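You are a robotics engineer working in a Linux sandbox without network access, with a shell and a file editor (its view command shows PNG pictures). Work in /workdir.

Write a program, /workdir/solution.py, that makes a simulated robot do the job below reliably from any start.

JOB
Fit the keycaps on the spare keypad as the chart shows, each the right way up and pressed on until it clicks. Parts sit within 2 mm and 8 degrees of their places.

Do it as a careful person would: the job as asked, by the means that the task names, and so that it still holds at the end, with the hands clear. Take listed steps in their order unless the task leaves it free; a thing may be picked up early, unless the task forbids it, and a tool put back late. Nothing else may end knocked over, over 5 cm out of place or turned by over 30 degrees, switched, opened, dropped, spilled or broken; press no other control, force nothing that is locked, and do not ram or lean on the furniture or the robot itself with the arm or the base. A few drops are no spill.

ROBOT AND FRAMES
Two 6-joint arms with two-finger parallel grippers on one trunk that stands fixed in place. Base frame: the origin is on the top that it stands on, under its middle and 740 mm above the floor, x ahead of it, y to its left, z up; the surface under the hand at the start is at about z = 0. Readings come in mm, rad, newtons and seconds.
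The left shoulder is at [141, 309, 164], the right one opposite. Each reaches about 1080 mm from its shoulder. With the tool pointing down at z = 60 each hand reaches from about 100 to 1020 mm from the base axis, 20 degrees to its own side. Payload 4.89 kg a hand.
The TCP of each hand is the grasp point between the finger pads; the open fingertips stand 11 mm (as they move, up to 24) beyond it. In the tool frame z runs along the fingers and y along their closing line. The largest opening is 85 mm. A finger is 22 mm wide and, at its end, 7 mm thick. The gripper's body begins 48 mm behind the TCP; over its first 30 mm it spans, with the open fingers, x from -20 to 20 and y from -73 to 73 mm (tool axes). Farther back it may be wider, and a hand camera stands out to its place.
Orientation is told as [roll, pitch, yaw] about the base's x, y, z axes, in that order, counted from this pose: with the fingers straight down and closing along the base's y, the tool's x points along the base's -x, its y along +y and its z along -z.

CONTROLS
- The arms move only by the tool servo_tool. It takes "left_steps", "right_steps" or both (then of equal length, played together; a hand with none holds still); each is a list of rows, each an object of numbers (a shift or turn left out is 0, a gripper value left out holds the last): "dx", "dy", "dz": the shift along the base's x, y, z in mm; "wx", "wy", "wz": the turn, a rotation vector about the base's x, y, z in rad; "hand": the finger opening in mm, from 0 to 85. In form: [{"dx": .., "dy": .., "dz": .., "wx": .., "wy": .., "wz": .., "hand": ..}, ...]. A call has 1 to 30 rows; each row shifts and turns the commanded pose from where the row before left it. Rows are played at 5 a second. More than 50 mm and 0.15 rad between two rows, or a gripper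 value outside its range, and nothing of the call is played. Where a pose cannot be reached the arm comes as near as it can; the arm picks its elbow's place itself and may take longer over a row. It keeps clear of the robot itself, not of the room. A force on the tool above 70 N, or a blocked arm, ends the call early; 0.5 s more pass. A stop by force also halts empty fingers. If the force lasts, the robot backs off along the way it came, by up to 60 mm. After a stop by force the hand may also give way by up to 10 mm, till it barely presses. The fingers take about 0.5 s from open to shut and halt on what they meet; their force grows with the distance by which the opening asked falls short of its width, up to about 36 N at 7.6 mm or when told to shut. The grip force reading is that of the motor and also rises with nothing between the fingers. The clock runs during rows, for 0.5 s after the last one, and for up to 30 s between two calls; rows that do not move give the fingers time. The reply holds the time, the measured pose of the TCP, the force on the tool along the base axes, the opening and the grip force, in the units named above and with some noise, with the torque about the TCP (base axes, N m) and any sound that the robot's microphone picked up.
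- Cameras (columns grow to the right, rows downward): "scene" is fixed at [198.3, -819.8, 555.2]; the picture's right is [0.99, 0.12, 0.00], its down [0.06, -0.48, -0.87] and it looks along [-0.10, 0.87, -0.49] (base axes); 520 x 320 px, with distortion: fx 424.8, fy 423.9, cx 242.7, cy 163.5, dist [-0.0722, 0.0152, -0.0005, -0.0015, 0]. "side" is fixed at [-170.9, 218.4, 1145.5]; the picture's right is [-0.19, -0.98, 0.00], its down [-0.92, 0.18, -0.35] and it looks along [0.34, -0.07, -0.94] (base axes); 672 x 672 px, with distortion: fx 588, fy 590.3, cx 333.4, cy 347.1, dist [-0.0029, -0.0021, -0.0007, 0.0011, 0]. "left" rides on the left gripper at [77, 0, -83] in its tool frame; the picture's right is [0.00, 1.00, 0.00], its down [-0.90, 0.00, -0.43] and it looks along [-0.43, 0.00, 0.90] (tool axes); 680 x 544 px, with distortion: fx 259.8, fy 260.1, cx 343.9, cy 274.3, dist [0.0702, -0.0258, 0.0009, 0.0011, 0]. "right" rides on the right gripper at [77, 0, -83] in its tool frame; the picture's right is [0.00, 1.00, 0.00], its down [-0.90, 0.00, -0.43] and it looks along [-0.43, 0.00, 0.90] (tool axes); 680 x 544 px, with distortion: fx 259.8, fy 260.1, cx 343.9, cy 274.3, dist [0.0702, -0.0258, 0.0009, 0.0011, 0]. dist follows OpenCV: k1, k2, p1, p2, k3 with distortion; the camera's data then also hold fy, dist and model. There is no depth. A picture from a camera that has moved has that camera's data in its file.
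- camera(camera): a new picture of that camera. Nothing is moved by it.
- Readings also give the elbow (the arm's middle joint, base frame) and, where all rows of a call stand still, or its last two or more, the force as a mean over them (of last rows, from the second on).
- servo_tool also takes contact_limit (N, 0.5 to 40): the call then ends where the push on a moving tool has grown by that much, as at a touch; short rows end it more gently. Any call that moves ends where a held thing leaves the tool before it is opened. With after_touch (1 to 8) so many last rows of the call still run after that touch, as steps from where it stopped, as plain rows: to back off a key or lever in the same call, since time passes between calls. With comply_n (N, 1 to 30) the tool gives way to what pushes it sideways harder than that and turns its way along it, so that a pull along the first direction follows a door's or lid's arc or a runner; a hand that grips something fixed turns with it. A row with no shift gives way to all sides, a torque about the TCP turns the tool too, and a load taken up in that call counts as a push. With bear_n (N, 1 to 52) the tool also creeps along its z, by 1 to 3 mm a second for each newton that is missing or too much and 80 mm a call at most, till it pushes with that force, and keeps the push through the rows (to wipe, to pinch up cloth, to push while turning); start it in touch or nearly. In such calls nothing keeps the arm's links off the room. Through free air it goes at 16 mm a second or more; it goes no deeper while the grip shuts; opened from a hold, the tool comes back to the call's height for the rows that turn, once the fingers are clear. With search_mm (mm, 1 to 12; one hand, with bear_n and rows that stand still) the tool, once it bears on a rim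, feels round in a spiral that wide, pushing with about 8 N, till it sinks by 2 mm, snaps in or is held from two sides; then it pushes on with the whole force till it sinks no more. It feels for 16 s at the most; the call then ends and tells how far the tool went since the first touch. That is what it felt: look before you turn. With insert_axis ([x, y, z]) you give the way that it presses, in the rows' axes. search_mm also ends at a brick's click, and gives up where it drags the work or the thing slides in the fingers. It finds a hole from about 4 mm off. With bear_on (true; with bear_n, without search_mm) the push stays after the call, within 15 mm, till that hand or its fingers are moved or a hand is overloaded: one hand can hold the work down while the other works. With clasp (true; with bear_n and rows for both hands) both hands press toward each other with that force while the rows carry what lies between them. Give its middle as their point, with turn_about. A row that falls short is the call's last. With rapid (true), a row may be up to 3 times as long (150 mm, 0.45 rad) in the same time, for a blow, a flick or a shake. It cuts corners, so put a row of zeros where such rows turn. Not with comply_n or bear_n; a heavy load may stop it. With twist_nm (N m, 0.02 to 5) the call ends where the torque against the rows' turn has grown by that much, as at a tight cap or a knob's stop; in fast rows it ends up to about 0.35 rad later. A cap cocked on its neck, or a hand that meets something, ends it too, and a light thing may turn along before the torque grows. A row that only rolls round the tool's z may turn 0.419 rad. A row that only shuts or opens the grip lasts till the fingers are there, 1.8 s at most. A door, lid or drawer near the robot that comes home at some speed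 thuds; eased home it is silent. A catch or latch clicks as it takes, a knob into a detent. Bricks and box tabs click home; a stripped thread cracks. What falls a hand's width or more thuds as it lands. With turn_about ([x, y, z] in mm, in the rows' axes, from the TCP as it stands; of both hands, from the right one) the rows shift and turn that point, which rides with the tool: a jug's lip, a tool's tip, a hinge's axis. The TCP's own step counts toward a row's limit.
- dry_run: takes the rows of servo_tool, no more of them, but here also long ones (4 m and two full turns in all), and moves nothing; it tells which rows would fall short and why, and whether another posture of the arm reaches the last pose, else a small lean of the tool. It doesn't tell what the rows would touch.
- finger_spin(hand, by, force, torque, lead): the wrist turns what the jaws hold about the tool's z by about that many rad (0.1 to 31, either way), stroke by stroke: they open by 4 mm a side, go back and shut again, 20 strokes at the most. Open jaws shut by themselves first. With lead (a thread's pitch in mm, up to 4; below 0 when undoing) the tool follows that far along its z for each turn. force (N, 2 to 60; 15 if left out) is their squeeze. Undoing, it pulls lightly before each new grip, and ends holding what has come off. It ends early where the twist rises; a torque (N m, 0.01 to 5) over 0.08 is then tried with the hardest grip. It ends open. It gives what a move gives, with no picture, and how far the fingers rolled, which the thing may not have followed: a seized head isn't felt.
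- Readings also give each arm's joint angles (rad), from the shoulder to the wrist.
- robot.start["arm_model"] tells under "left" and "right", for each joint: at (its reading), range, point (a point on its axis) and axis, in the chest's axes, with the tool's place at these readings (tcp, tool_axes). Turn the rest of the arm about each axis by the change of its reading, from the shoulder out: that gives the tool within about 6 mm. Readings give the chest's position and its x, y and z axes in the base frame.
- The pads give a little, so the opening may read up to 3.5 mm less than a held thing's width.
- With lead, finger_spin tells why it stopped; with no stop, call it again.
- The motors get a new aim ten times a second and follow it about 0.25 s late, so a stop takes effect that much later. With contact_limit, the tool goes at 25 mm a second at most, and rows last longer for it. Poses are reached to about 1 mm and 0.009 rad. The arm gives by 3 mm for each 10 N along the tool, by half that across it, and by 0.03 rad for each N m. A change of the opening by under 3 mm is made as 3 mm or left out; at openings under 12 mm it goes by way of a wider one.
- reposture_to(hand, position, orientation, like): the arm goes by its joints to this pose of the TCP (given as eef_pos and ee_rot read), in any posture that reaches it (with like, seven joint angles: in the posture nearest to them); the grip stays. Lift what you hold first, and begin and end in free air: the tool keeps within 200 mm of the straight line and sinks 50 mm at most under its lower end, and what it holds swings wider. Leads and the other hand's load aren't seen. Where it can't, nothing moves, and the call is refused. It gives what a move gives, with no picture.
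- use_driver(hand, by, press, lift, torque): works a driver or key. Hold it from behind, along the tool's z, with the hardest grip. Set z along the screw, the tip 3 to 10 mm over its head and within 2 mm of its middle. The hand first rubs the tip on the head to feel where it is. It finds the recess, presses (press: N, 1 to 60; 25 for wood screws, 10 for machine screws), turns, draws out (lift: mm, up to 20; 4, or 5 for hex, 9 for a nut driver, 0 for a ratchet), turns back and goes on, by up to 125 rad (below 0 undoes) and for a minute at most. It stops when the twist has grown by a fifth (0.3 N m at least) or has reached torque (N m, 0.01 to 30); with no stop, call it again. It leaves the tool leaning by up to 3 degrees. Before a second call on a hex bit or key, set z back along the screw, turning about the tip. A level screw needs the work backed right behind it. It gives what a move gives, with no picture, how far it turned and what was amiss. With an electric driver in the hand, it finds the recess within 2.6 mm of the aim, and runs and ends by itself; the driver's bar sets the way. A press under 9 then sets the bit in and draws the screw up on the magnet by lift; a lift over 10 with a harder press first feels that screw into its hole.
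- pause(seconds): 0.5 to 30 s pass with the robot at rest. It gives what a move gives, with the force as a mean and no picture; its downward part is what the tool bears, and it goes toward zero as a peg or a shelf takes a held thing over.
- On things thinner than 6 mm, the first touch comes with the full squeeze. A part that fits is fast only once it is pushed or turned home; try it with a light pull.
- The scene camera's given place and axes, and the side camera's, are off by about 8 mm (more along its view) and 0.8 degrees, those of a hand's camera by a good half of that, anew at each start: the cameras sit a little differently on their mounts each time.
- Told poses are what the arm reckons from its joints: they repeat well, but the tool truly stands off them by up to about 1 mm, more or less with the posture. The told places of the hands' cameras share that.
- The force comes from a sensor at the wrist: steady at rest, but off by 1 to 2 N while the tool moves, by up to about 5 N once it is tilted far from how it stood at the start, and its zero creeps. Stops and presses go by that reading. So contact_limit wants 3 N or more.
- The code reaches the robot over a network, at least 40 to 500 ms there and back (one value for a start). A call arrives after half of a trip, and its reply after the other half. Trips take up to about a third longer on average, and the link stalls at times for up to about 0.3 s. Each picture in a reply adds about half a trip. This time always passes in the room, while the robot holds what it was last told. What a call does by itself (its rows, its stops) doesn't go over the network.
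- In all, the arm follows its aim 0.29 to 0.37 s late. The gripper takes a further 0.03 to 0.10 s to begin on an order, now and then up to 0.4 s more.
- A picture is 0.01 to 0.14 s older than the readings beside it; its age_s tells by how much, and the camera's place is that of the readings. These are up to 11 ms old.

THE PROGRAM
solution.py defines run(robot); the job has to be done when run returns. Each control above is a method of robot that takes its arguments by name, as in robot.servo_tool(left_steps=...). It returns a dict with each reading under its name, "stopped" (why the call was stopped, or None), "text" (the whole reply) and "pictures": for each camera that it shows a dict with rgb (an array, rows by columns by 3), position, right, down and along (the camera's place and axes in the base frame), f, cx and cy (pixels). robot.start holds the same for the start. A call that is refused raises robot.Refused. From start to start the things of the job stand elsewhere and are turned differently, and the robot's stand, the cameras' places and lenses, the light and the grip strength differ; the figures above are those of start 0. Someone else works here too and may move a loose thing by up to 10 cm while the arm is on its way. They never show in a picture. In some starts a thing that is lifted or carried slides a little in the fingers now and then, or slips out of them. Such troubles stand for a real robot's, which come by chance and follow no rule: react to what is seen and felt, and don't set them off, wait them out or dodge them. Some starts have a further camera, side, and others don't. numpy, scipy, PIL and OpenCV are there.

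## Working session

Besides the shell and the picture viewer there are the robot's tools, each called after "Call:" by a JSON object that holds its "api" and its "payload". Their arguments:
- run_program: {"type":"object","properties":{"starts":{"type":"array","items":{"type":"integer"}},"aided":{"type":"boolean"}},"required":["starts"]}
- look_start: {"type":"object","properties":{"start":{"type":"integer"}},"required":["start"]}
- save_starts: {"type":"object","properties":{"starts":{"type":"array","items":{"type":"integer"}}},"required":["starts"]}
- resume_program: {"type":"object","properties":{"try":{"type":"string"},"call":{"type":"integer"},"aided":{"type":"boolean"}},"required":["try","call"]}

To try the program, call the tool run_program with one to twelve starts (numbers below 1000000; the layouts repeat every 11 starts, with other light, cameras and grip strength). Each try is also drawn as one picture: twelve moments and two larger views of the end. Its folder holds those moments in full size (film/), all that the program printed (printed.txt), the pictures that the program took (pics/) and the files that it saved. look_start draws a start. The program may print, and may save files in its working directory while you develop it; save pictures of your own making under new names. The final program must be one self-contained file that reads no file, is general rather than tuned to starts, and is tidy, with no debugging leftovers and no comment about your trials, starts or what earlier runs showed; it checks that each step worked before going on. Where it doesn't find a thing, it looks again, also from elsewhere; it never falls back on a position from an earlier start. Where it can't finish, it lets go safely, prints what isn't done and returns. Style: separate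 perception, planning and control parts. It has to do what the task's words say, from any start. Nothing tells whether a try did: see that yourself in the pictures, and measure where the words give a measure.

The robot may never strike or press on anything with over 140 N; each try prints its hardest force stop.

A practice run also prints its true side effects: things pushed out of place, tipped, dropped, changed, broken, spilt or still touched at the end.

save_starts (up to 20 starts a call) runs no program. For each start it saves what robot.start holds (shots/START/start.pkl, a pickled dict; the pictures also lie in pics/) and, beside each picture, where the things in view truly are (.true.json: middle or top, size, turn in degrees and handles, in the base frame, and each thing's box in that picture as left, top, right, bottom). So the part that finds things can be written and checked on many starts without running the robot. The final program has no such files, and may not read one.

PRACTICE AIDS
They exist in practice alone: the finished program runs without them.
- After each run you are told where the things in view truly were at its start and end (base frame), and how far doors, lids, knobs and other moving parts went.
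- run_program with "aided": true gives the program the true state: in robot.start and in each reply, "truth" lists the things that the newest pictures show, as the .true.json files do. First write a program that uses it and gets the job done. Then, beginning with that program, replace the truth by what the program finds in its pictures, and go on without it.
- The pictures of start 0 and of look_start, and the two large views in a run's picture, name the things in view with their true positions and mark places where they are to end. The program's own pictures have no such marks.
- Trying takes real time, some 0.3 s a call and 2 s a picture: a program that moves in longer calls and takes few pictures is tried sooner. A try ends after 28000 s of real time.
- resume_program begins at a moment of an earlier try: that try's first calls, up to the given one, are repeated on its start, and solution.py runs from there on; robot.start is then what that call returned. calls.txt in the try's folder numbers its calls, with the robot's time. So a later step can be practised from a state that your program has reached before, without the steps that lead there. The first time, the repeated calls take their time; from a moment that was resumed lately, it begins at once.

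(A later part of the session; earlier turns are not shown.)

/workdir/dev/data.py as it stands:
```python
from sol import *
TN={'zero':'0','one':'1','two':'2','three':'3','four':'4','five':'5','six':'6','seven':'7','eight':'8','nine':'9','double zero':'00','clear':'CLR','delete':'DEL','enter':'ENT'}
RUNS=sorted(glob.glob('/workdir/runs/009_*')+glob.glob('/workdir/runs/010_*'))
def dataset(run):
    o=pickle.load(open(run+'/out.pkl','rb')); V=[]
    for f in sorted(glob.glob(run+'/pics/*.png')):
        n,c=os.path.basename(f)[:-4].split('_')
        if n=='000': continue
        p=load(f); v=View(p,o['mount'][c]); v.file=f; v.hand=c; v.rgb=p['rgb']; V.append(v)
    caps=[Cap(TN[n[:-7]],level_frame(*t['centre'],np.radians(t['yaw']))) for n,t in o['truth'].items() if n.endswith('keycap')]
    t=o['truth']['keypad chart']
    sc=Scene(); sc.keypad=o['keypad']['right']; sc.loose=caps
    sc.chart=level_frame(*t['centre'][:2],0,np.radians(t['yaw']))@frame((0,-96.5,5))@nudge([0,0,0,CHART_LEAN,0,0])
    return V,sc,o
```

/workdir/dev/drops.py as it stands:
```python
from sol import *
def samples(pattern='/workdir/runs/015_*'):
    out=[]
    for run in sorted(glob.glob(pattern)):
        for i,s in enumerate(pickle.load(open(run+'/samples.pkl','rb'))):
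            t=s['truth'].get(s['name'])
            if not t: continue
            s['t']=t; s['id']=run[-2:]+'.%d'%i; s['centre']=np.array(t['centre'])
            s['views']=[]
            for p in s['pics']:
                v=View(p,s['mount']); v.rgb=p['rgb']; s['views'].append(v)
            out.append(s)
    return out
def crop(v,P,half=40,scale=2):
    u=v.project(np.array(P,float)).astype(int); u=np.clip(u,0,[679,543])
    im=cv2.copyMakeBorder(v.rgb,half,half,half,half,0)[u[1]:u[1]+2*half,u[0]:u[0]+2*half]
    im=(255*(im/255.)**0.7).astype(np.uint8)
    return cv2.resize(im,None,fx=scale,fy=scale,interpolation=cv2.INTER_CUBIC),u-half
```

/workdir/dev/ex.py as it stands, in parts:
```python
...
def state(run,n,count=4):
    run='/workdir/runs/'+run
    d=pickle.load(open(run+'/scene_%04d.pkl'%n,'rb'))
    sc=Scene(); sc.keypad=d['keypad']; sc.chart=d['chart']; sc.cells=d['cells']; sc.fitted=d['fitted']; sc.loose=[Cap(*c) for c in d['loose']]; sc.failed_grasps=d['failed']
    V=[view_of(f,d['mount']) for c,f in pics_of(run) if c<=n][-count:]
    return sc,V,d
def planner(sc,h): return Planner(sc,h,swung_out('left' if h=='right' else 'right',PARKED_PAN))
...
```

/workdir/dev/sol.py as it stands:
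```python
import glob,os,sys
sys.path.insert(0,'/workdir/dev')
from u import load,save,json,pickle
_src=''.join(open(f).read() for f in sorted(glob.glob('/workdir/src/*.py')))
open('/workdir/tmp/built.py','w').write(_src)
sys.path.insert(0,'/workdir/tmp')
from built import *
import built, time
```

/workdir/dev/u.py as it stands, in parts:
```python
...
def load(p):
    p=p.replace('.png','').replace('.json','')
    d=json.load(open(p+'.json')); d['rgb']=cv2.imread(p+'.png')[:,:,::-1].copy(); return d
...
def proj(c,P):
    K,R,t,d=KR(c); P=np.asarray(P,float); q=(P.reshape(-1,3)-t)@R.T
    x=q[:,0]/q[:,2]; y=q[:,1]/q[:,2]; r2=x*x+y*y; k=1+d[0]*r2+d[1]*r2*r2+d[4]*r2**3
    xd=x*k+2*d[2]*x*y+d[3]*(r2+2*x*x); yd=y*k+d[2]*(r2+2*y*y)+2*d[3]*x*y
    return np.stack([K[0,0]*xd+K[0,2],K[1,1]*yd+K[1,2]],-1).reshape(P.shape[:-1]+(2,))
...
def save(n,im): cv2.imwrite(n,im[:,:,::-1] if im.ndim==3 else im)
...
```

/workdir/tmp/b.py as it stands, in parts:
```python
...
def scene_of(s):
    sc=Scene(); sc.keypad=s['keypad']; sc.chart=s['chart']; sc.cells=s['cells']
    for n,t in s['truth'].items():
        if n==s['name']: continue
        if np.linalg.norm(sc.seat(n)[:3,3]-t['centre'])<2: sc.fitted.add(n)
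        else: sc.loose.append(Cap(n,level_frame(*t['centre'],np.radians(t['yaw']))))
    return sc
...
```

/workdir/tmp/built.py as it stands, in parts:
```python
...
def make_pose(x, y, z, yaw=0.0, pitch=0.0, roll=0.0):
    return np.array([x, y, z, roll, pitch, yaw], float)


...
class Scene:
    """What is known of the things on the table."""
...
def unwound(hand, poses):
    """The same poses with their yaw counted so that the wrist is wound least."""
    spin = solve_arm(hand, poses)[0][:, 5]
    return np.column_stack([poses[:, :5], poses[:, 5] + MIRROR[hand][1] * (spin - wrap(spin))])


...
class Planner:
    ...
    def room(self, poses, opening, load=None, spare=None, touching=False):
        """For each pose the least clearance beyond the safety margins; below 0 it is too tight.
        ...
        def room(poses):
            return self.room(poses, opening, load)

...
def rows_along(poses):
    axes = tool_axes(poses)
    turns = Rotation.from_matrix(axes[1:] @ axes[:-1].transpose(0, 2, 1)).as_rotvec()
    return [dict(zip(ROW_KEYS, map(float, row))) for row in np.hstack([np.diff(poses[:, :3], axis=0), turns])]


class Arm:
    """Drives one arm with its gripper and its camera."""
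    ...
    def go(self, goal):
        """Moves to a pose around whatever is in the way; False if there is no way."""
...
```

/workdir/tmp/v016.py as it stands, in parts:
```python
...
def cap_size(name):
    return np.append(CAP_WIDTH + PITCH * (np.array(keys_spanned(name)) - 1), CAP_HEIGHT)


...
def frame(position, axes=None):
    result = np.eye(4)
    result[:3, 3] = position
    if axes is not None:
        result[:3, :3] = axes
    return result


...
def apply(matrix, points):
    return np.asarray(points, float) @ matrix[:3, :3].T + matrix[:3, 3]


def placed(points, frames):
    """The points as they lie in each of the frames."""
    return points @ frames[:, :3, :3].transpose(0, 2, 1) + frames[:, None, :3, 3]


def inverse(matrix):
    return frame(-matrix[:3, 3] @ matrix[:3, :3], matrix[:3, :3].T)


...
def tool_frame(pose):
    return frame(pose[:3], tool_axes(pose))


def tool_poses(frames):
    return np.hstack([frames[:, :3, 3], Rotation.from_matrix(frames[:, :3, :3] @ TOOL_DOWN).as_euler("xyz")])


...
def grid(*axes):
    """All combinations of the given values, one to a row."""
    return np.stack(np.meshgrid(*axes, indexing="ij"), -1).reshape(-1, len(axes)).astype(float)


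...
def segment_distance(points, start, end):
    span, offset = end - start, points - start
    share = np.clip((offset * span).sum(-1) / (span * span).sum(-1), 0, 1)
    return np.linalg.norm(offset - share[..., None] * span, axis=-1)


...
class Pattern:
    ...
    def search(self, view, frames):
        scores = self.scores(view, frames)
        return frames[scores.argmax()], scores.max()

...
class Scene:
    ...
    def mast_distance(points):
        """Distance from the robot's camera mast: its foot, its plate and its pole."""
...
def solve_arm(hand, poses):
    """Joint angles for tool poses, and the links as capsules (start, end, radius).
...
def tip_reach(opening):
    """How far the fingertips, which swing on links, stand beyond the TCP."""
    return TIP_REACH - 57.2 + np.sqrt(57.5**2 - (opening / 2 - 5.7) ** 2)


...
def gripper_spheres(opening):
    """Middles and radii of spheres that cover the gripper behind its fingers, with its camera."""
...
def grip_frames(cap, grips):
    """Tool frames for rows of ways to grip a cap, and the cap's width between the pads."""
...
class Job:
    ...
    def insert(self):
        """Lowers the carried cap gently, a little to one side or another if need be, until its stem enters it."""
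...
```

```bash
cd /workdir; ls runs/019_start59/pics; cat > tmp/k2.py <<'EOF'
import sys; sys.path.insert(0,'/workdir/dev')
from ex import *
import u
sc,V,d=state('016_start59',460,1)
p=d['pose']; j,l=solve_arm('left',p[None])
for n,(a,b,r) in l.items(): print(n,a[0].round(),b[0].round(),r)
print('top edge',apply(sc.chart,[[210,300,0],[-210,300,0]]))
out=[]
for f in sorted(glob.glob('/workdir/runs/019_start59/pics/*.png')):
    if '000_' in f or 'right' in f: continue
    c=u.load(f); im=c['rgb']; s=1000/im.shape[1] if 'scene' in f else 1.49; im=cv2.resize(im,None,fx=s,fy=s,interpolation=cv2.INTER_CUBIC)
    q=(u.proj(c,apply(sc.chart,[[210,0,0],[210,300,0],[-210,300,0],[-210,0,0]]))*s).astype(np.int32); cv2.polylines(im,[q],True,(255,0,0),1)
    for n,(a,b,r) in l.items():
        for P in np.linspace(a[0],b[0],6):
            z=(P-c['position'])@np.array(c['along'])
            if z>50: cv2.circle(im,tuple(map(int,u.proj(c,P)*s)),int(r*c['f']/z*s),(0,255,0),1)
    out.append(im[:700,:1000])
u.save('/workdir/tmp/a.png',np.vstack(out))
EOF
python tmp/k2.py
```

```text
509_scene.json
509_scene.png
510_side.json
510_side.png
511_right.json
511_right.png
column [ 60. 420.  64.] [ 60. 420. 184.] 60
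shoulder [ 30. 397. 164.] [-66. 324. 164.] 60
upper arm [-50. 336. 164.] [125. 106. 440.] 50
elbow [225. 159. 457.] [129.  86. 457.] 55
forearm [241. 171. 457.] [ 464. -122.  322.] 40
wrist 1 [ 479. -109.  322.] [ 368. -194.  322.] 40
wrist 2 [ 357. -191.  325.] [ 425. -281.  283.] 40
top edge [[ 477.31 -181.61  264.81]
 [ 498.82  237.84  264.81]]
```

View /workdir/tmp/a.png

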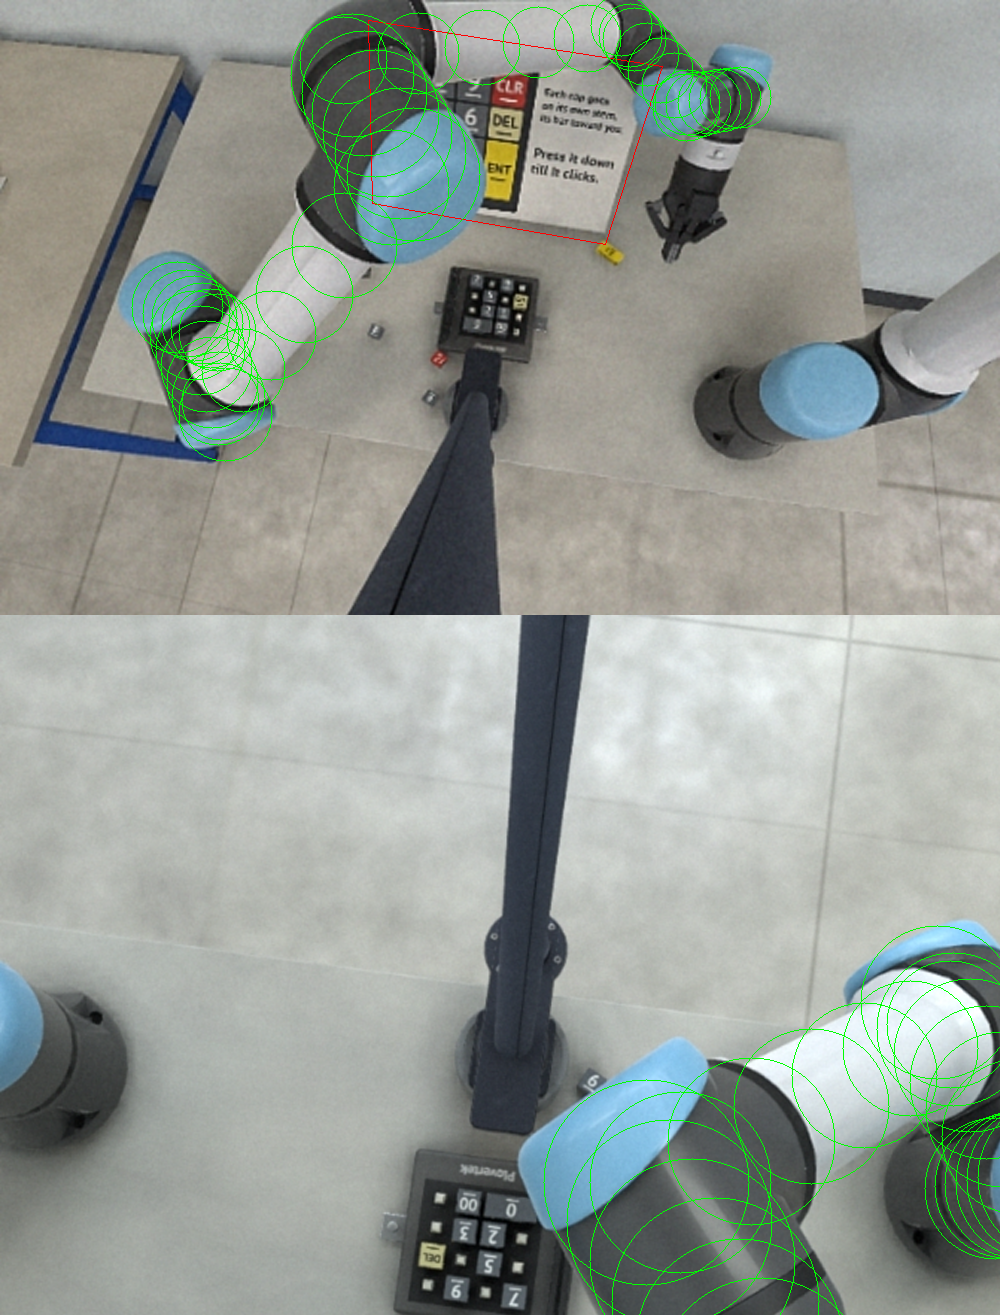

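```bash
cd /workdir; ls shots | head -30; python - <<'EOF'
import json,glob
f=sorted(glob.glob('/workdir/shots/4/**/*scene*.true.json',recursive=True)+glob.glob('/workdir/shots/4/*.true.json'))
d=json.load(open(f[0])); 
for t in (d if isinstance(d,list) else d['things']):
    if 'chart' in t['name'] or 'keypad' in t['name']: print(t)
EOF
cat > tmp/k3.py <<'EOF'
import sys; sys.path.insert(0,'/workdir/dev')
from ex import *
import u
c=u.load('/workdir/runs/019_start59/pics/509_scene.png')
im=cv2.resize(c['rgb'][:150,260:440],None,fx=6,fy=6,interpolation=cv2.INTER_CUBIC)
u.save('/workdir/tmp/a.png',im)
EOF
python tmp/k3.py
```

```text
0
1
10
11
12
13
14
15
16
17
18
19
2
3
4
5
6
7
8
9
{'name': 'keypad chart', 'centre': [434.0, 31.0, 133.0], 'size': [420.0, 193.0, 265.0], 'yaw': -93.0, 'tilt': 0, 'foot_top_z': [0.0, 265.0], 'box': [295, 90, 435, 291]}
```

View /workdir/tmp/a.png

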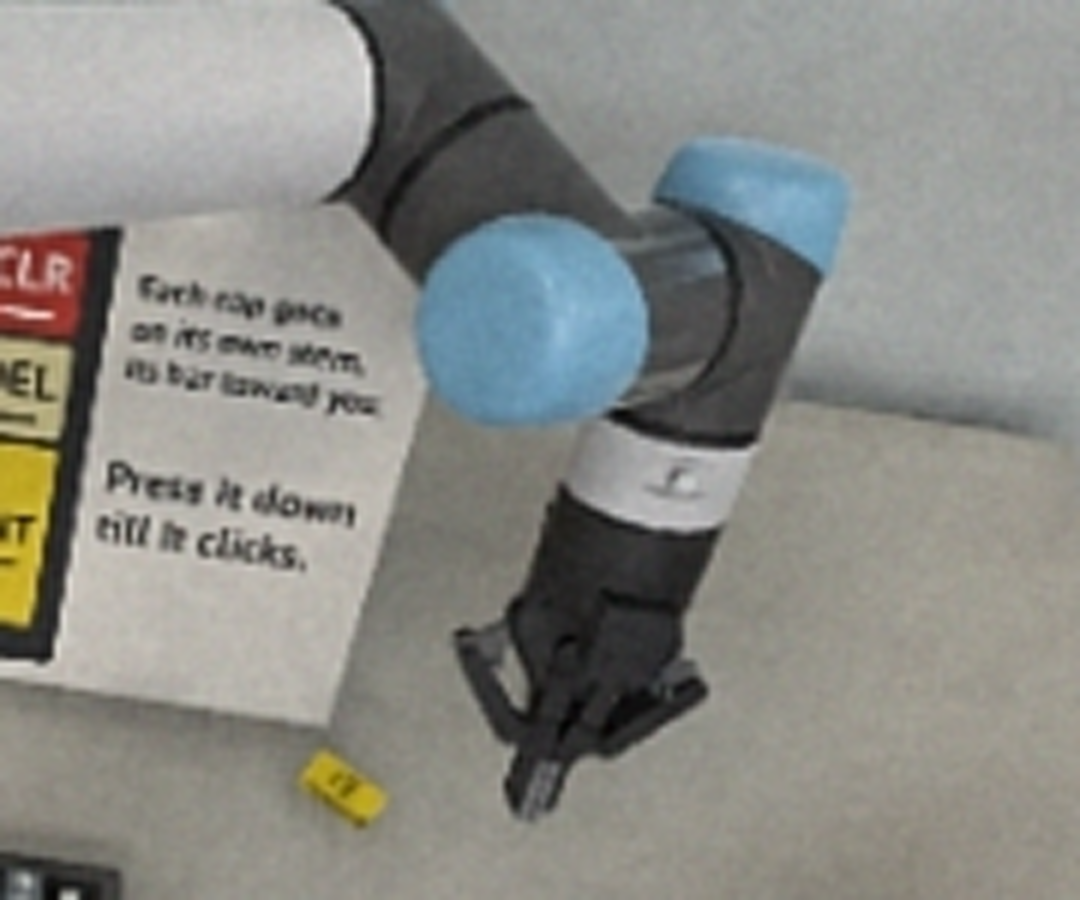

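```bash
cd /workdir; cat > solution.py <<'EOF'
def run(robot):
    def chart():
        r = robot.camera(camera="scene")
        T = r["truth"] if isinstance(r["truth"], list) else r["truth"]["things"]
        return [(t["centre"], t["yaw"], t["tilt"]) for t in T if "chart" in t["name"]]
    robot.servo_tool(left_steps=[{"dz": 22.}] * 2 + [{}])
    for k in range(12):
        r = robot.servo_tool(left_steps=[{"dx": 15.}] * 8 + [{}])
        c = chart()
        print(r["left_eef_pos"], r["left_elbow"], c)
        robot.servo_tool(left_steps=[{"dx": -15.}] * 8 + [{"dz": -4.}, {}])
        if c and c[0][0][0] > 440: break
EOF
```

```text
(no output)
```

Call:
{"api": "resume_program", "payload": {"try": "016_start59", "call": 457, "aided": true}}

```text
start 59: the program ran to its end; ended at 783 s after 34 calls; force stops 0; side effects: none; picture: runs/020_start59/film.png
truly, at the start (base frame, mm): seven keycap middle [57.0, -77.0, 7.0], turned -7.0 degrees; eight keycap middle [102.0, 181.0, 7.0], turned -101.0 degrees; nine keycap middle [188.0, -163.0, 7.0], turned -37.0 degrees; four keycap middle [206.0, 224.0, 7.0], turned -81.0 degrees; five keycap middle [168.0, -315.0, 7.0], turned 170.0 degrees; six keycap middle [9.0, 74.0, 7.0], turned 64.0 degrees; one keycap middle [170.0, 266.0, 7.0], turned -114.0 degrees; two keycap middle [48.0, -216.0, 7.0], turned 124.0 degrees; three keycap middle [-1.0, 125.0, 7.0], turned 122.0 degrees; clear keycap middle [73.0, 71.0, 7.0], turned -31.0 degrees; delete keycap middle [248.0, -267.0, 7.0], turned -68.0 degrees; double zero keycap middle [73.0, -123.0, 7.0], turned 141.0 degrees; zero keycap middle [196.0, 126.0, 7.0], turned -110.0 degrees; enter keycap middle [299.0, -206.0, 7.0], turned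 176.0 degrees; keypad chart middle [434.0, 31.0, 133.0], turned -93.0 degrees
truly, at the end (base frame, mm): seven keycap middle [206.0, 29.0, 33.0], turned -89.0 degrees; eight keycap middle [102.0, 181.0, 7.0], turned -101.0 degrees; nine keycap middle [206.0, -21.0, 33.0], turned -90.0 degrees; five keycap middle [181.0, 5.0, 33.0], turned -91.0 degrees; six keycap middle [9.0, 74.0, 7.0], turned 64.0 degrees; two keycap middle [156.0, 4.0, 33.0], turned -90.0 degrees; three keycap middle [156.0, -21.0, 33.0], turned -90.0 degrees; clear keycap middle [73.0, 71.0, 7.0], turned -31.0 degrees; delete keycap middle [181.0, -46.0, 33.0], turned -90.0 degrees; double zero keycap middle [130.0, -20.0, 33.0], turned -90.0 degrees; zero keycap middle [131.0, 17.0, 33.0], turned -90.0 degrees; enter keycap middle [305.0, -190.0, 7.0], turned 149.0 degrees; keypad chart middle [457.0, 25.0, 133.0], turned -87.0 degrees
[351.2, -276.7, 124.2] [263.2, 170.0, 441.0] [([434.0, 31.0, 133.0], -93.0, 0)]
[351.1, -276.4, 120.5] [264.0, 170.0, 441.0] [([434.0, 31.0, 133.0], -93.0, 0)]
[351.0, -276.2, 116.7] [264.1, 169.0, 440.1] [([434.0, 31.0, 133.0], -93.0, 0)]
[351.1, -275.9, 112.6] [264.0, 169.1, 439.0] [([434.0, 31.0, 133.0], -93.0, 0)]
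[350.8, -276.4, 108.1] [265.0, 168.0, 438.1] [([434.0, 31.0, 133.0], -93.0, 0)]
[350.8, -276.7, 104.3] [264.9, 166.9, 437.1] [([434.0, 31.0, 133.0], -93.0, 0)]
[350.6, -276.2, 100.1] [265.9, 166.9, 437.0] [([434.0, 31.0, 133.0], -93.0, 0)]
[351.3, -276.5, 96.3] [266.8, 166.2, 435.9] [([434.0, 31.0, 133.0], -93.0, 0)]
[350.7, -276.0, 91.9] [266.9, 166.0, 435.0] [([434.0, 31.0, 133.0], -93.0, 0)]
[351.0, -276.6, 88.5] [266.9, 165.1, 434.0] [([434.0, 31.0, 133.0], -93.0, 0)]
[351.2, -276.2, 84.3] [268.0, 165.0, 433.1] [([457.0, 25.0, 133.0], -87.0, 0)]
```

```bash
cd /workdir; python - <<'EOF'
import pickle,sys
sys.path.insert(0,'/workdir/dev')
from ex import *
d=pickle.load(open('/workdir/runs/016_start59/scene_0849.pkl','rb'))
open('/workdir/solution.py','w').write(open('/workdir/tmp/built.py').read()+f'''

def run(robot):
    import pickle
    sc = Scene(); sc.keypad = np.array({d['keypad'].tolist()}); sc.chart = np.array({d['chart'].tolist()})
    arm = Arm(robot, "right", sc); arm.opening = 32
    rng = np.random.default_rng(1); out = []
    arm.go(make_pose(220, -100, 150))
    P = arm.planner
    poses = np.column_stack([rng.uniform((30, -330, 20), (380, 330, 60), (6000, 3)), np.zeros(6000), np.radians(rng.choice([-35, -42, 48, 55, 30, -22], 6000)), rng.uniform(-np.pi, np.pi, 6000)])
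    poses = unwound("right", poses); poses = poses[P.room(poses, 32, touching=True) > 0][:500]
    for p in poses:
        route = P.route(arm.pose, p, 32)
        if route is None: out.append((p, None, None, None)); continue
        way = [arm.pose]
        for via in route: way += list(np.linspace(way[-1], via, min(30 // len(route), 10) + 1)[1:])
        try: r = robot.dry_run(right_steps=rows_along(np.array(way)))
        except robot.Refused as e: r = dict(text="REFUSED " + str(e))
        out.append((p, np.array(way), any("fall short" in k for k in r), r["text"]))
    pickle.dump(out, open("dry.pkl", "wb"))
    print(len(out), sum(o[1] is None for o in out), sum(bool(o[2]) for o in out))
''')
EOF
```

```text
(no output)
```

Call:
{"api": "resume_program", "payload": {"try": "016_start59", "call": 849}}

```text
start 59: the program ran to its end; ended at 1462 s after 502 calls; force stops 0; side effects: none; picture: runs/021_start59/film.png
truly, at the start (base frame, mm): seven keycap middle [57.0, -77.0, 7.0], turned -7.0 degrees; eight keycap middle [102.0, 181.0, 7.0], turned -101.0 degrees; nine keycap middle [188.0, -163.0, 7.0], turned -37.0 degrees; four keycap middle [206.0, 224.0, 7.0], turned -81.0 degrees; five keycap middle [168.0, -315.0, 7.0], turned 170.0 degrees; six keycap middle [9.0, 74.0, 7.0], turned 64.0 degrees; one keycap middle [170.0, 266.0, 7.0], turned -114.0 degrees; two keycap middle [48.0, -216.0, 7.0], turned 124.0 degrees; three keycap middle [-1.0, 125.0, 7.0], turned 122.0 degrees; clear keycap middle [73.0, 71.0, 7.0], turned -31.0 degrees; delete keycap middle [248.0, -267.0, 7.0], turned -68.0 degrees; double zero keycap middle [73.0, -123.0, 7.0], turned 141.0 degrees; zero keycap middle [196.0, 126.0, 7.0], turned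 -110.0 degrees; enter keycap middle [299.0, -206.0, 7.0], turned 176.0 degrees; keypad chart middle [434.0, 31.0, 133.0], turned -93.0 degrees
truly, at the end (base frame, mm): seven keycap middle [206.0, 29.0, 33.0], turned -89.0 degrees; eight keycap middle [206.0, 4.0, 33.0], turned -91.0 degrees; nine keycap middle [206.0, -21.0, 33.0], turned -90.0 degrees; four keycap middle [183.0, 312.0, 7.0], turned -81.0 degrees; five keycap middle [181.0, 5.0, 33.0], turned -91.0 degrees; six keycap middle [181.0, -20.0, 33.0], turned -90.0 degrees; one keycap middle [156.0, 29.0, 33.0], turned -90.0 degrees; two keycap middle [156.0, 5.0, 33.0], turned -90.0 degrees; three keycap middle [156.0, -21.0, 33.0], turned -90.0 degrees; clear keycap middle [206.0, -46.0, 33.0], turned -91.0 degrees; delete keycap middle [181.0, -46.0, 33.0], turned -90.0 degrees; double zero keycap middle [131.0, -20.0, 33.0], turned -90.0 degrees; zero keycap middle [131.0, 17.0, 33.0], turned -90.0 degrees; enter keycap middle [143.0, -45.0, 33.0], turned -90.0 degrees; keypad chart middle [443.0, 30.0, 133.0], turned -91.0 degrees
500 0 12
```

```bash
cd /workdir; cat > tmp/l.py <<'EOF'
import sys; sys.path.insert(0,'/workdir/dev')
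from ex import *
import collections,re
D=pickle.load(open(sorted(glob.glob('/workdir/runs/021*/dry.pkl'))[0],'rb'))
bad=[o for o in D if o[2]]
for o in bad[:3]: print(o[3][:700],'\n')
C=collections.Counter(re.sub(r'-?\d+\.?\d*','N',o[3])[:200] for o in bad)
for k,v in C.most_common(12): print(v,k)
EOF
python tmp/l.py
```

```text
right hand would fall short: row 10 (row 10: the arm would meet the robot's body; short by 5.0 mm and 0.035 rad; no clear posture reaches the last pose from here; it does with the tool turned by [0.209, 0.035, -0.157] rad about the base axes) 

right hand would fall short: row 16, 17, 18, 19, 20 (row 16: the arm would meet the robot's body; short by 5.0 mm and 0.017 rad; another posture of the arm reaches the last pose) 

right hand would fall short: row 10 (row 10: the arm would meet the robot's body; short by 8.0 mm and 0.07 rad; no clear posture reaches the last pose from here) 

6 right hand would fall short: row N (row N: the arm would meet the robot's body; short by N mm and N rad; no clear posture reaches the last pose from here; it does with the tool turned by [N, N, N] rad
2 right hand would fall short: row N (row N: the arm would meet the robot's body; short by N mm and N rad; no clear posture reaches the last pose from here)
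1 right hand would fall short: row N, N, N, N, N (row N: the arm would meet the robot's body; short by N mm and N rad; another posture of the arm reaches the last pose)
1 right hand would fall short: row N, N, N, N, N, N (row N: the arm would meet the robot's body; short by N mm and N rad; no clear posture reaches the last pose from here; it does with the tool turned b
1 right hand would fall short: row N, N, N, N, N, N (row N: the arm would meet the robot's body; short by N mm and N rad; another posture of the arm reaches the last pose)
1 right hand would fall short: row N, N, N, N (row N: the arm would meet the robot's body; short by N mm and N rad; another posture of the arm reaches the last pose)
```

```bash
cd /workdir; cat >> tmp/l.py <<'EOF'
sc,V,d=state('016_start59',849,1)
def gaps(p):
    j,l=solve_arm('right',p[None]); T=tool_frame(p); m,r=gripper_spheres(32); g=apply(T,m); out={}
    pts={n:(np.linspace(a[0],b[0],15),rr) for n,(a,b,rr) in l.items()}; pts['grip']=(g[m[:,2]>-170],r[m[:,2]>-170]); pts['w3']=(g[m[:,2]<=-170],41)
    for n in ('forearm','wrist 1','wrist 2','w3','grip'):
        P,rr=pts[n]
        out[n+'/mast']=(sc.mast_distance(P)-rr).min()
        if n!='forearm':
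            for o in ('column','shoulder','upper arm'): a,b,r2=l[o]; out[n+'/'+o]=(segment_distance(P,a[0],b[0])-r2-rr).min()
        if n in('w3','grip'): a,b,r2=l['forearm']; out[n+'/forearm']=(segment_distance(P,a[0],b[0])-r2-rr).min()
    return out,j[0]
ok=[gaps(o[0])[0] for o in D if o[2] is False]
print({k:np.sort([g[k] for g in ok])[:4].round() for k in ok[0]})
for o in bad:
    row=int(re.search(r'row (\d+)',o[3]).group(1)); p=o[1][row]; g,j=gaps(p)
    print(row,len(o[1])-1,p[:3].round(),np.degrees(p[3:]).round(),j.round(2),[(k,round(v)) for k,v in sorted(g.items(),key=lambda kv:kv[1])[:3]])
EOF
python tmp/l.py | tail -13
```

```text
{'forearm/mast': array([29., 35., 37., 38.]), 'wrist 1/mast': array([ 8., 11., 18., 21.]), 'wrist 1/column': array([43., 43., 44., 44.]), 'wrist 1/shoulder': array([52., 52., 54., 54.]), 'wrist 1/upper arm': array([50., 50., 52., 53.]), 'wrist 2/mast': array([ 8.,  8.,  8., 10.]), 'wrist 2/column': array([89., 90., 91., 91.]), 'wrist 2/shoulder': array([42., 44., 44., 49.]), 'wrist 2/upper arm': array([40., 40., 43., 44.]), 'w3/mast': array([ 7., 10., 14., 21.]), 'w3/column': array([116., 122., 129., 132.]), 'w3/shoulder': array([79., 82., 86., 90.]), 'w3/upper arm': array([ 89.,  94.,  98., 100.]), 'w3/forearm': array([44., 48., 49., 49.]), 'grip/mast': array([6., 9., 9., 9.]), 'grip/column': array([46., 51., 60., 61.]), 'grip/shoulder': array([30., 32., 37., 44.]), 'grip/upper arm': array([45., 53., 53., 60.]), 'grip/forearm': array([17., 17., 18., 19.])}
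10 10 [131. 306.  31.] [  0. -35. 187.] [ 1.12  0.85  1.2   1.68  1.07 -2.24] [('w3/forearm', 73), ('grip/forearm', 137), ('forearm/mast', 233)]
16 20 [151. 159.  85.] [  0. -29.   4.] [1.38 0.42 1.91 2.48 2.07 1.28] [('wrist 2/mast', 8), ('wrist 1/mast', 20), ('w3/forearm', 69)]
10 10 [ 37. 296.  46.] [  0.  48. 221.] [ 1.61  0.77  1.76  3.13  2.19 -2.45] [('forearm/mast', 15), ('wrist 2/mast', 36), ('wrist 1/mast', 37)]
10 10 [200. 304.  26.] [  0. -42.  15.] [1.4  0.81 1.58 2.75 2.22 1.01] [('w3/forearm', 61), ('grip/forearm', 62), ('wrist 2/mast', 104)]
10 10 [  45. -295.   36.] [  0. -42. -36.] [ 1.63 -0.23  2.72  1.98  2.12  2.4 ] [('grip/column', 44), ('grip/shoulder', 61), ('wrist 1/column', 62)]
10 10 [ 96. 240.  32.] [ 0. 55. 44.] [1.19 1.07 0.81 0.96 1.23 0.25] [('w3/forearm', 76), ('grip/forearm', 128), ('grip/mast', 198)]
10 10 [317. 310.  23.] [  0. -42. -61.] [1.22 1.25 0.43 1.16 2.11 2.42] [('w3/forearm', 67), ('grip/forearm', 67), ('forearm/mast', 176)]
15 20 [330. 282.  65.] [  0.  48. 124.] [ 1.22  1.14  0.59  1.15  2.22 -0.75] [('grip/forearm', 33), ('w3/forearm', 62), ('forearm/mast', 183)]
15 20 [202. -88.  72.] [  0. -32.  91.] [ 0.4  -0.28  2.79  2.73  1.06 -1.13] [('wrist 1/column', 35), ('wrist 2/upper arm', 35), ('wrist 2/shoulder', 37)]
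10 10 [302. 330.  26.] [  0. -35. -61.] [1.22 1.21 0.48 1.26 2.02 2.38] [('w3/forearm', 71), ('grip/forearm', 76), ('forearm/mast', 177)]
20 20 [ 77. 302.  42.] [  0. -42.  85.] [ 1.33  0.69  1.92  3.33  1.47 -0.11] [('wrist 2/mast', 19), ('wrist 1/mast', 25), ('forearm/mast', 69)]
17 20 [ 83. 225.  48.] [  0. -33.  22.] [1.51 0.58 1.84 2.69 2.08 1.05] [('wrist 2/mast', 9), ('wrist 1/mast', 17), ('forearm/mast', 62)]
```

```bash
cd /workdir; cat > tmp/l2.py <<'EOF'
import sys; sys.path.insert(0,'/workdir/dev')
from ex import *
import re
D=pickle.load(open(sorted(glob.glob('/workdir/runs/021*/dry.pkl'))[0],'rb'))
sc,V,d=state('016_start59',849,1); PL=planner(sc,'right')
def gaps(p):
    j,l=solve_arm('right',p[None]); T=tool_frame(p); m,r=gripper_spheres(32); g=apply(T,m); out={}
    pts={n:(np.linspace(a[0],b[0],15),rr) for n,(a,b,rr) in l.items()}; pts['grip']=(g[m[:,2]>-170],r[m[:,2]>-170]); pts['w3']=(g[m[:,2]<=-170],41)
    for n in ('forearm','wrist 1','wrist 2','w3','grip'):
        P,rr=pts[n]
        for o,(a,b,r2) in PL.idle.items(): out[n+'/'+o]=(segment_distance(P,a[0],b[0])-r2-rr).min()
    return out
ok=[gaps(o[0]) for o in D if o[2] is False]
print({k:np.sort([g[k] for g in ok])[:4].round().tolist() for k in ok[0] if min(g[k] for g in ok)<70})
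for o in D:
    if o[2]:
        row=int(re.search(r'row (\d+)',o[3]).group(1)); p=o[1][row]; g=gaps(p)
        print(p[:3].round(),[(k,round(v)) for k,v in sorted(g.items(),key=lambda kv:kv[1])[:3]])
EOF
python tmp/l2.py; cat tmp/f.py
```

```text
{'wrist 1/column': [69.0, 75.0, 78.0, 93.0], 'wrist 2/column': [21.0, 25.0, 28.0, 29.0], 'wrist 2/shoulder': [37.0, 42.0, 46.0, 56.0], 'wrist 2/upper arm': [64.0, 73.0, 82.0, 94.0], 'w3/column': [20.0, 24.0, 29.0, 33.0], 'w3/shoulder': [31.0, 42.0, 44.0, 54.0], 'w3/upper arm': [56.0, 57.0, 69.0, 83.0], 'grip/column': [43.0, 44.0, 46.0, 47.0], 'grip/shoulder': [68.0, 72.0, 74.0, 74.0]}
[131. 306.  31.] [('grip/column', 38), ('grip/shoulder', 76), ('w3/column', 97)]
[151. 159.  85.] [('grip/column', 141), ('w3/column', 172), ('grip/shoulder', 175)]
[ 37. 296.  46.] [('grip/column', 49), ('grip/shoulder', 96), ('w3/column', 140)]
[200. 304.  26.] [('grip/column', 38), ('w3/column', 47), ('wrist 2/column', 51)]
[  45. -295.   36.] [('wrist 2/column', 530), ('w3/column', 533), ('grip/column', 564)]
[ 96. 240.  32.] [('grip/column', 36), ('w3/column', 59), ('w3/shoulder', 73)]
[317. 310.  23.] [('w3/upper arm', 45), ('w3/shoulder', 55), ('wrist 2/shoulder', 61)]
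[330. 282.  65.] [('w3/upper arm', 45), ('w3/shoulder', 60), ('wrist 2/upper arm', 63)]
[202. -88.  72.] [('grip/column', 453), ('grip/shoulder', 487), ('w3/column', 517)]
[302. 330.  26.] [('w3/upper arm', 40), ('wrist 2/upper arm', 55), ('w3/shoulder', 63)]
[ 77. 302.  42.] [('grip/column', 51), ('grip/shoulder', 103), ('w3/column', 134)]
[ 83. 225.  48.] [('grip/column', 86), ('grip/shoulder', 133), ('w3/column', 139)]
import sys; sys.path.insert(0,'/workdir/dev')
from data import *
for run in RUNS:
    V,sc,o=dataset(run)
    sc.cells={'7':(0,0),'8':(1,0),'9':(2,0),'CLR':(3,0),'4':(0,1),'5':(1,1),'6':(2,1),'DEL':(3,1),'1':(0,2),'2':(1,2),'3':(2,2),'ENT':(3,2.5),'0':(0.5,3),'00':(2,3)}
    P={h:Planner(sc,h,swung_out('left' if h=='right' else 'right',PARKED_PAN)) for h in('right','left')}
    t=time.time(); out=[]
    for c in sc.loose:
        a=[P[h].awkwardness(c) for h in P]
        if min(a)>35: out.append(f"{c.name}:{a[0]:.0f}/{a[1]:.0f}")
    print(run[-11:],int(run.split('start')[1])%11,out,round(time.time()-t,1))
```

```bash
cd /workdir; cat > tmp/m.py <<'EOF'
import sys; sys.path.insert(0,'/workdir/dev'); sys.path.insert(0,'/workdir/tmp')
from ex import *
from b import scene_of, samples
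cases=[]
sc,V,d=state('016_start56',372,4); cases.append((sc,[c for c in sc.loose if c.name=='9'][0]))
s=[s for s in samples('/workdir/runs/015_start45') if s['id']=='45.0'][0]; sc=scene_of(s); c=Cap('DEL',pickle.load(open('/workdir/tmp/located0.pkl','rb'))['45.0']); sc.loose.append(c); cases.append((sc,c))
if __name__=='__main__':
  rng=np.random.default_rng(0)
  for sc,cap in cases:
    print(inverse(sc.keypad)@cap.frame, sorted(sc.fitted))
    N=12000
    grips=np.column_stack([rng.integers(0,6,N),rng.uniform(-25,25,N),rng.uniform(-40,40,N),rng.uniform(-30,30,N),rng.uniform(-12,12,N),rng.uniform(3,14,N),np.full(N,5)])
    grips=grips[np.abs(FACES[grips[:,0].astype(int)]@cap.frame[2,:3])<0.8]
    fr,w=grip_frames(cap,grips); held=np.linalg.inv(fr)@cap.frame; size=cap_size(cap.name)
    body=placed(grid(*[np.linspace(-0.5,0.5,11)]*3)*size,held)
    cov=(np.abs(body[...,0])<11)&(body[...,2]<tip_reach(w)[:,None])
    area=cov.mean(1)*size.prod()/w
    poses=unwound('left',tool_poses(fr)); P=planner(sc,'left')
    op=np.ceil(w+5); room=np.zeros(len(w))
    for v in np.unique(op): room[op==v]=P.room(poses[op==v],v,spare=cap)
    skew=np.degrees(np.arccos(np.abs(held[:,1,:3]).max(1)))
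    for lim in (5,10,20,30):
        ok=(room>0)&(skew<lim)
        if ok.any():
            i=np.flatnonzero(ok)[area[ok].argmax()]; print(lim,ok.sum(),grips[i].round(),'area',area[i].round(),'room',room[i].round(1),np.degrees(poses[i,3:]).round())
        else: print(lim,0)
EOF
timeout 550 python tmp/m.py
```

```text
[[ 0.17 -0.83  0.54  2.24]
 [-0.92  0.06  0.39 28.2 ]
 [-0.35 -0.56 -0.75 36.03]
 [ 0.    0.    0.    1.  ]] ['0', '00', 'CLR']
5 7 [ 0. -3. 26.  1. -7.  3.  5.] area 37.0 room 0.8 [-22.  24.  88.]
10 35 [ 0.  1. 35. 10. -1.  8.  5.] area 79.0 room 0.2 [-15.  33.  87.]
20 244 [ 0.  5. 38. 20. -2.  9.  5.] area 102.0 room 0.4 [-6. 35. 91.]
30 714 [ 0. -6.  4. 29. -3. 13.  5.] area 138.0 room 0.1 [ 8.  3. 93.]
[[ 0.62  0.54  0.57 25.18]
 [ 0.17  0.61 -0.77 -2.08]
 [-0.77  0.58  0.29 35.98]
 [ 0.    0.    0.    1.  ]] ['00', '2', '5', '6']
5 1 [ 5. -5.  1.  0. -0.  3.  5.] area 17.0 room 0.1 [-16.   1. -59.]
10 9 [  3.  -2.  15. -10.  -7.   3.   5.] area 28.0 room 0.0 [41.  9. 25.]
20 97 [ 5.  2.  3. 17.  4.  9.  5.] area 77.0 room 0.1 [  1.   3. -52.]
30 390 [  2.   3.  -1. -21.   2.   9.   5.] area 89.0 room 0.2 [  -4.   -1. -231.]
```

```bash
cd /workdir; cat > tmp/n.py <<'EOF'
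import sys; sys.path.insert(0,'/workdir/dev')
from ex import *
m,r=gripper_spheres(32); tips=grid([-11,11],[-20,20],[TIP_REACH])
for label,R,z in (('side',np.array([[0,0,1],[0,1,0],[-1,0,0.]]),10),('down',np.diag([-1,1,-1.]),7)):
    cap=Cap('5',frame([200,0,z],R))
    grips=grid([1,4],[0],[-35,-38,-42,-45,45,48,52,55],[0],[-5,-2.5,0,2.5,5],[11],[12])
    fr,w=grip_frames(cap,grips); held=np.linalg.inv(fr)@cap.frame
    for g,f,h in zip(grips,fr,held):
        here=(apply(f,m)[:,2]-r-18).min()
        for k,n in enumerate(FACES):
            up=h[:3,:3]@n; lean=np.degrees(np.arccos(-up[2]))
            if lean<57 and abs(n@cap.frame[2,:3])<0.5 and (label=='down' or k==2):
                ht=np.abs(n)@cap_size('5')/2
                body=((m-h[:3,3])@up+ht-r-18).min(); tip=((tips-h[:3,3])@up+ht).min()
                if min(here,body,tip)>-2 and (label=='side' or g[0]==1): print(label,g[[0,2,4]],'here %.1f body %.1f tip %.1f'%(here,body,tip),'lean %d'%round(lean),'centre in tool',h[:3,3].round(1))
EOF
python tmp/n.py
```

```text
side [ 1. 45.  5.] here 4.6 body -0.9 tip 4.3 lean 45 centre in tool [ 3.3  0.  27.3]
side [ 1. 48.  0.] here 3.0 body 1.5 tip -0.3 lean 42 centre in tool [-0.5  0.  24. ]
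side [ 1.  48.   2.5] here 3.0 body 4.0 tip 2.2 lean 42 centre in tool [ 1.2  0.  25.8]
side [ 1. 48.  5.] here 3.0 body 6.5 tip 4.7 lean 42 centre in tool [ 2.8  0.  27.7]
side [ 1. 52.  0.] here 0.9 body 5.6 tip 0.3 lean 38 centre in tool [-0.9  0.  24.3]
side [ 1.  52.   2.5] here 0.9 body 8.1 tip 2.8 lean 38 centre in tool [ 0.6  0.  26.2]
side [ 1. 52.  5.] here 0.9 body 10.6 tip 5.3 lean 38 centre in tool [ 2.2  0.  28.2]
side [ 1.  55.  -2.5] here -0.9 body 4.8 tip -1.7 lean 35 centre in tool [-2.7  0.  22.4]
side [ 1. 55.  0.] here -0.9 body 7.3 tip 0.8 lean 35 centre in tool [-1.2  0.  24.4]
side [ 1.  55.   2.5] here -0.9 body 9.8 tip 3.3 lean 35 centre in tool [ 0.2  0.  26.5]
side [ 1. 55.  5.] here -0.9 body 12.3 tip 5.8 lean 35 centre in tool [ 1.6  0.  28.5]
side [  4. -35.  -5.] here 9.3 body -0.4 tip 3.1 lean 55 centre in tool [-4.7  0.  25.6]
side [  4. -38.  -5.] here 7.8 body 1.7 tip 3.4 lean 52 centre in tool [-4.4  0.  26. ]
side [  4.  -38.   -2.5] here 7.8 body -0.8 tip 0.9 lean 52 centre in tool [-2.4  0.  24.5]
side [  4. -42.  -5.] here 4.3 body 4.4 tip 3.9 lean 48 centre in tool [-3.8  0.  26.8]
side [  4.  -42.   -2.5] here 4.3 body 1.9 tip 1.4 lean 48 centre in tool [-2.   0.  25.1]
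side [  4. -42.   0.] here 4.3 body -0.6 tip -1.1 lean 48 centre in tool [-0.1  0.  23.4]
down [  1. -35.  -5.] here 9.1 body 2.6 tip 6.1 lean 55 centre in tool [-3.1  0.  27.9]
down [  1.  -35.   -2.5] here 9.1 body 0.1 tip 3.6 lean 55 centre in tool [-1.   0.  26.5]
down [  1. -38.  -5.] here 7.8 body 4.7 tip 6.4 lean 52 centre in tool [-2.5  0.  28.4]
down [  1.  -38.   -2.5] here 7.8 body 2.2 tip 3.9 lean 52 centre in tool [-0.6  0.  26.9]
down [  1. -38.   0.] here 7.8 body -0.3 tip 1.4 lean 52 centre in tool [ 1.4  0.  25.3]
down [  1. -42.  -5.] here 4.3 body 7.4 tip 6.9 lean 48 centre in tool [-1.8  0.  29. ]
down [  1.  -42.   -2.5] here 4.3 body 4.9 tip 4.4 lean 48 centre in tool [ 0.1  0.  27.3]
down [  1. -42.   0.] here 4.3 body 2.4 tip 1.9 lean 48 centre in tool [ 1.9  0.  25.7]
down [  1.  -42.    2.5] here 4.3 body -0.1 tip -0.6 lean 48 centre in tool [ 3.8  0.  24. ]
down [ 1.  45.   2.5] here 4.6 body -0.4 tip 4.8 lean 45 centre in tool [-0.6  0.  27.6]
down [ 1. 45.  5.] here 4.6 body 2.1 tip 7.3 lean 45 centre in tool [ 1.2  0.  29.4]
down [ 1.  48.  -2.5] here 3.0 body 2.0 tip 0.2 lean 42 centre in tool [-4.4  0.  24.1]
down [ 1. 48.  0.] here 3.0 body 4.5 tip 2.7 lean 42 centre in tool [-2.7  0.  26. ]
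down [ 1.  48.   2.5] here 3.0 body 7.0 tip 5.2 lean 42 centre in tool [-1.1  0.  27.9]
down [ 1. 48.  5.] here 3.0 body 9.5 tip 7.7 lean 42 centre in tool [ 0.6  0.  29.7]
down [ 1. 52. -5.] here 0.9 body 3.6 tip -1.7 lean 38 centre in tool [-6.4  0.  22.2]
down [ 1.  52.  -2.5] here 0.9 body 6.1 tip 0.8 lean 38 centre in tool [-4.8  0.  24.1]
down [ 1. 52.  0.] here 0.9 body 8.6 tip 3.3 lean 38 centre in tool [-3.3  0.  26.1]
down [ 1.  52.   2.5] here 0.9 body 11.1 tip 5.8 lean 38 centre in tool [-1.7  0.  28.1]
down [ 1. 52.  5.] here 0.9 body 13.6 tip 8.3 lean 38 centre in tool [-0.2  0.  30. ]
down [ 1. 55. -5.] here -0.9 body 5.3 tip -1.2 lean 35 centre in tool [-6.6  0.  22. ]
down [ 1.  55.  -2.5] here -0.9 body 7.8 tip 1.3 lean 35 centre in tool [-5.1  0.  24.1]
down [ 1. 55.  0.] here -0.9 body 10.3 tip 3.8 lean 35 centre in tool [-3.7  0.  26.1]
down [ 1.  55.   2.5] here -0.9 body 12.8 tip 6.3 lean 35 centre in tool [-2.3  0.  28.2]
down [ 1. 55.  5.] here -0.9 body 15.3 tip 8.8 lean 35 centre in tool [-0.8  0.  30.2]
```

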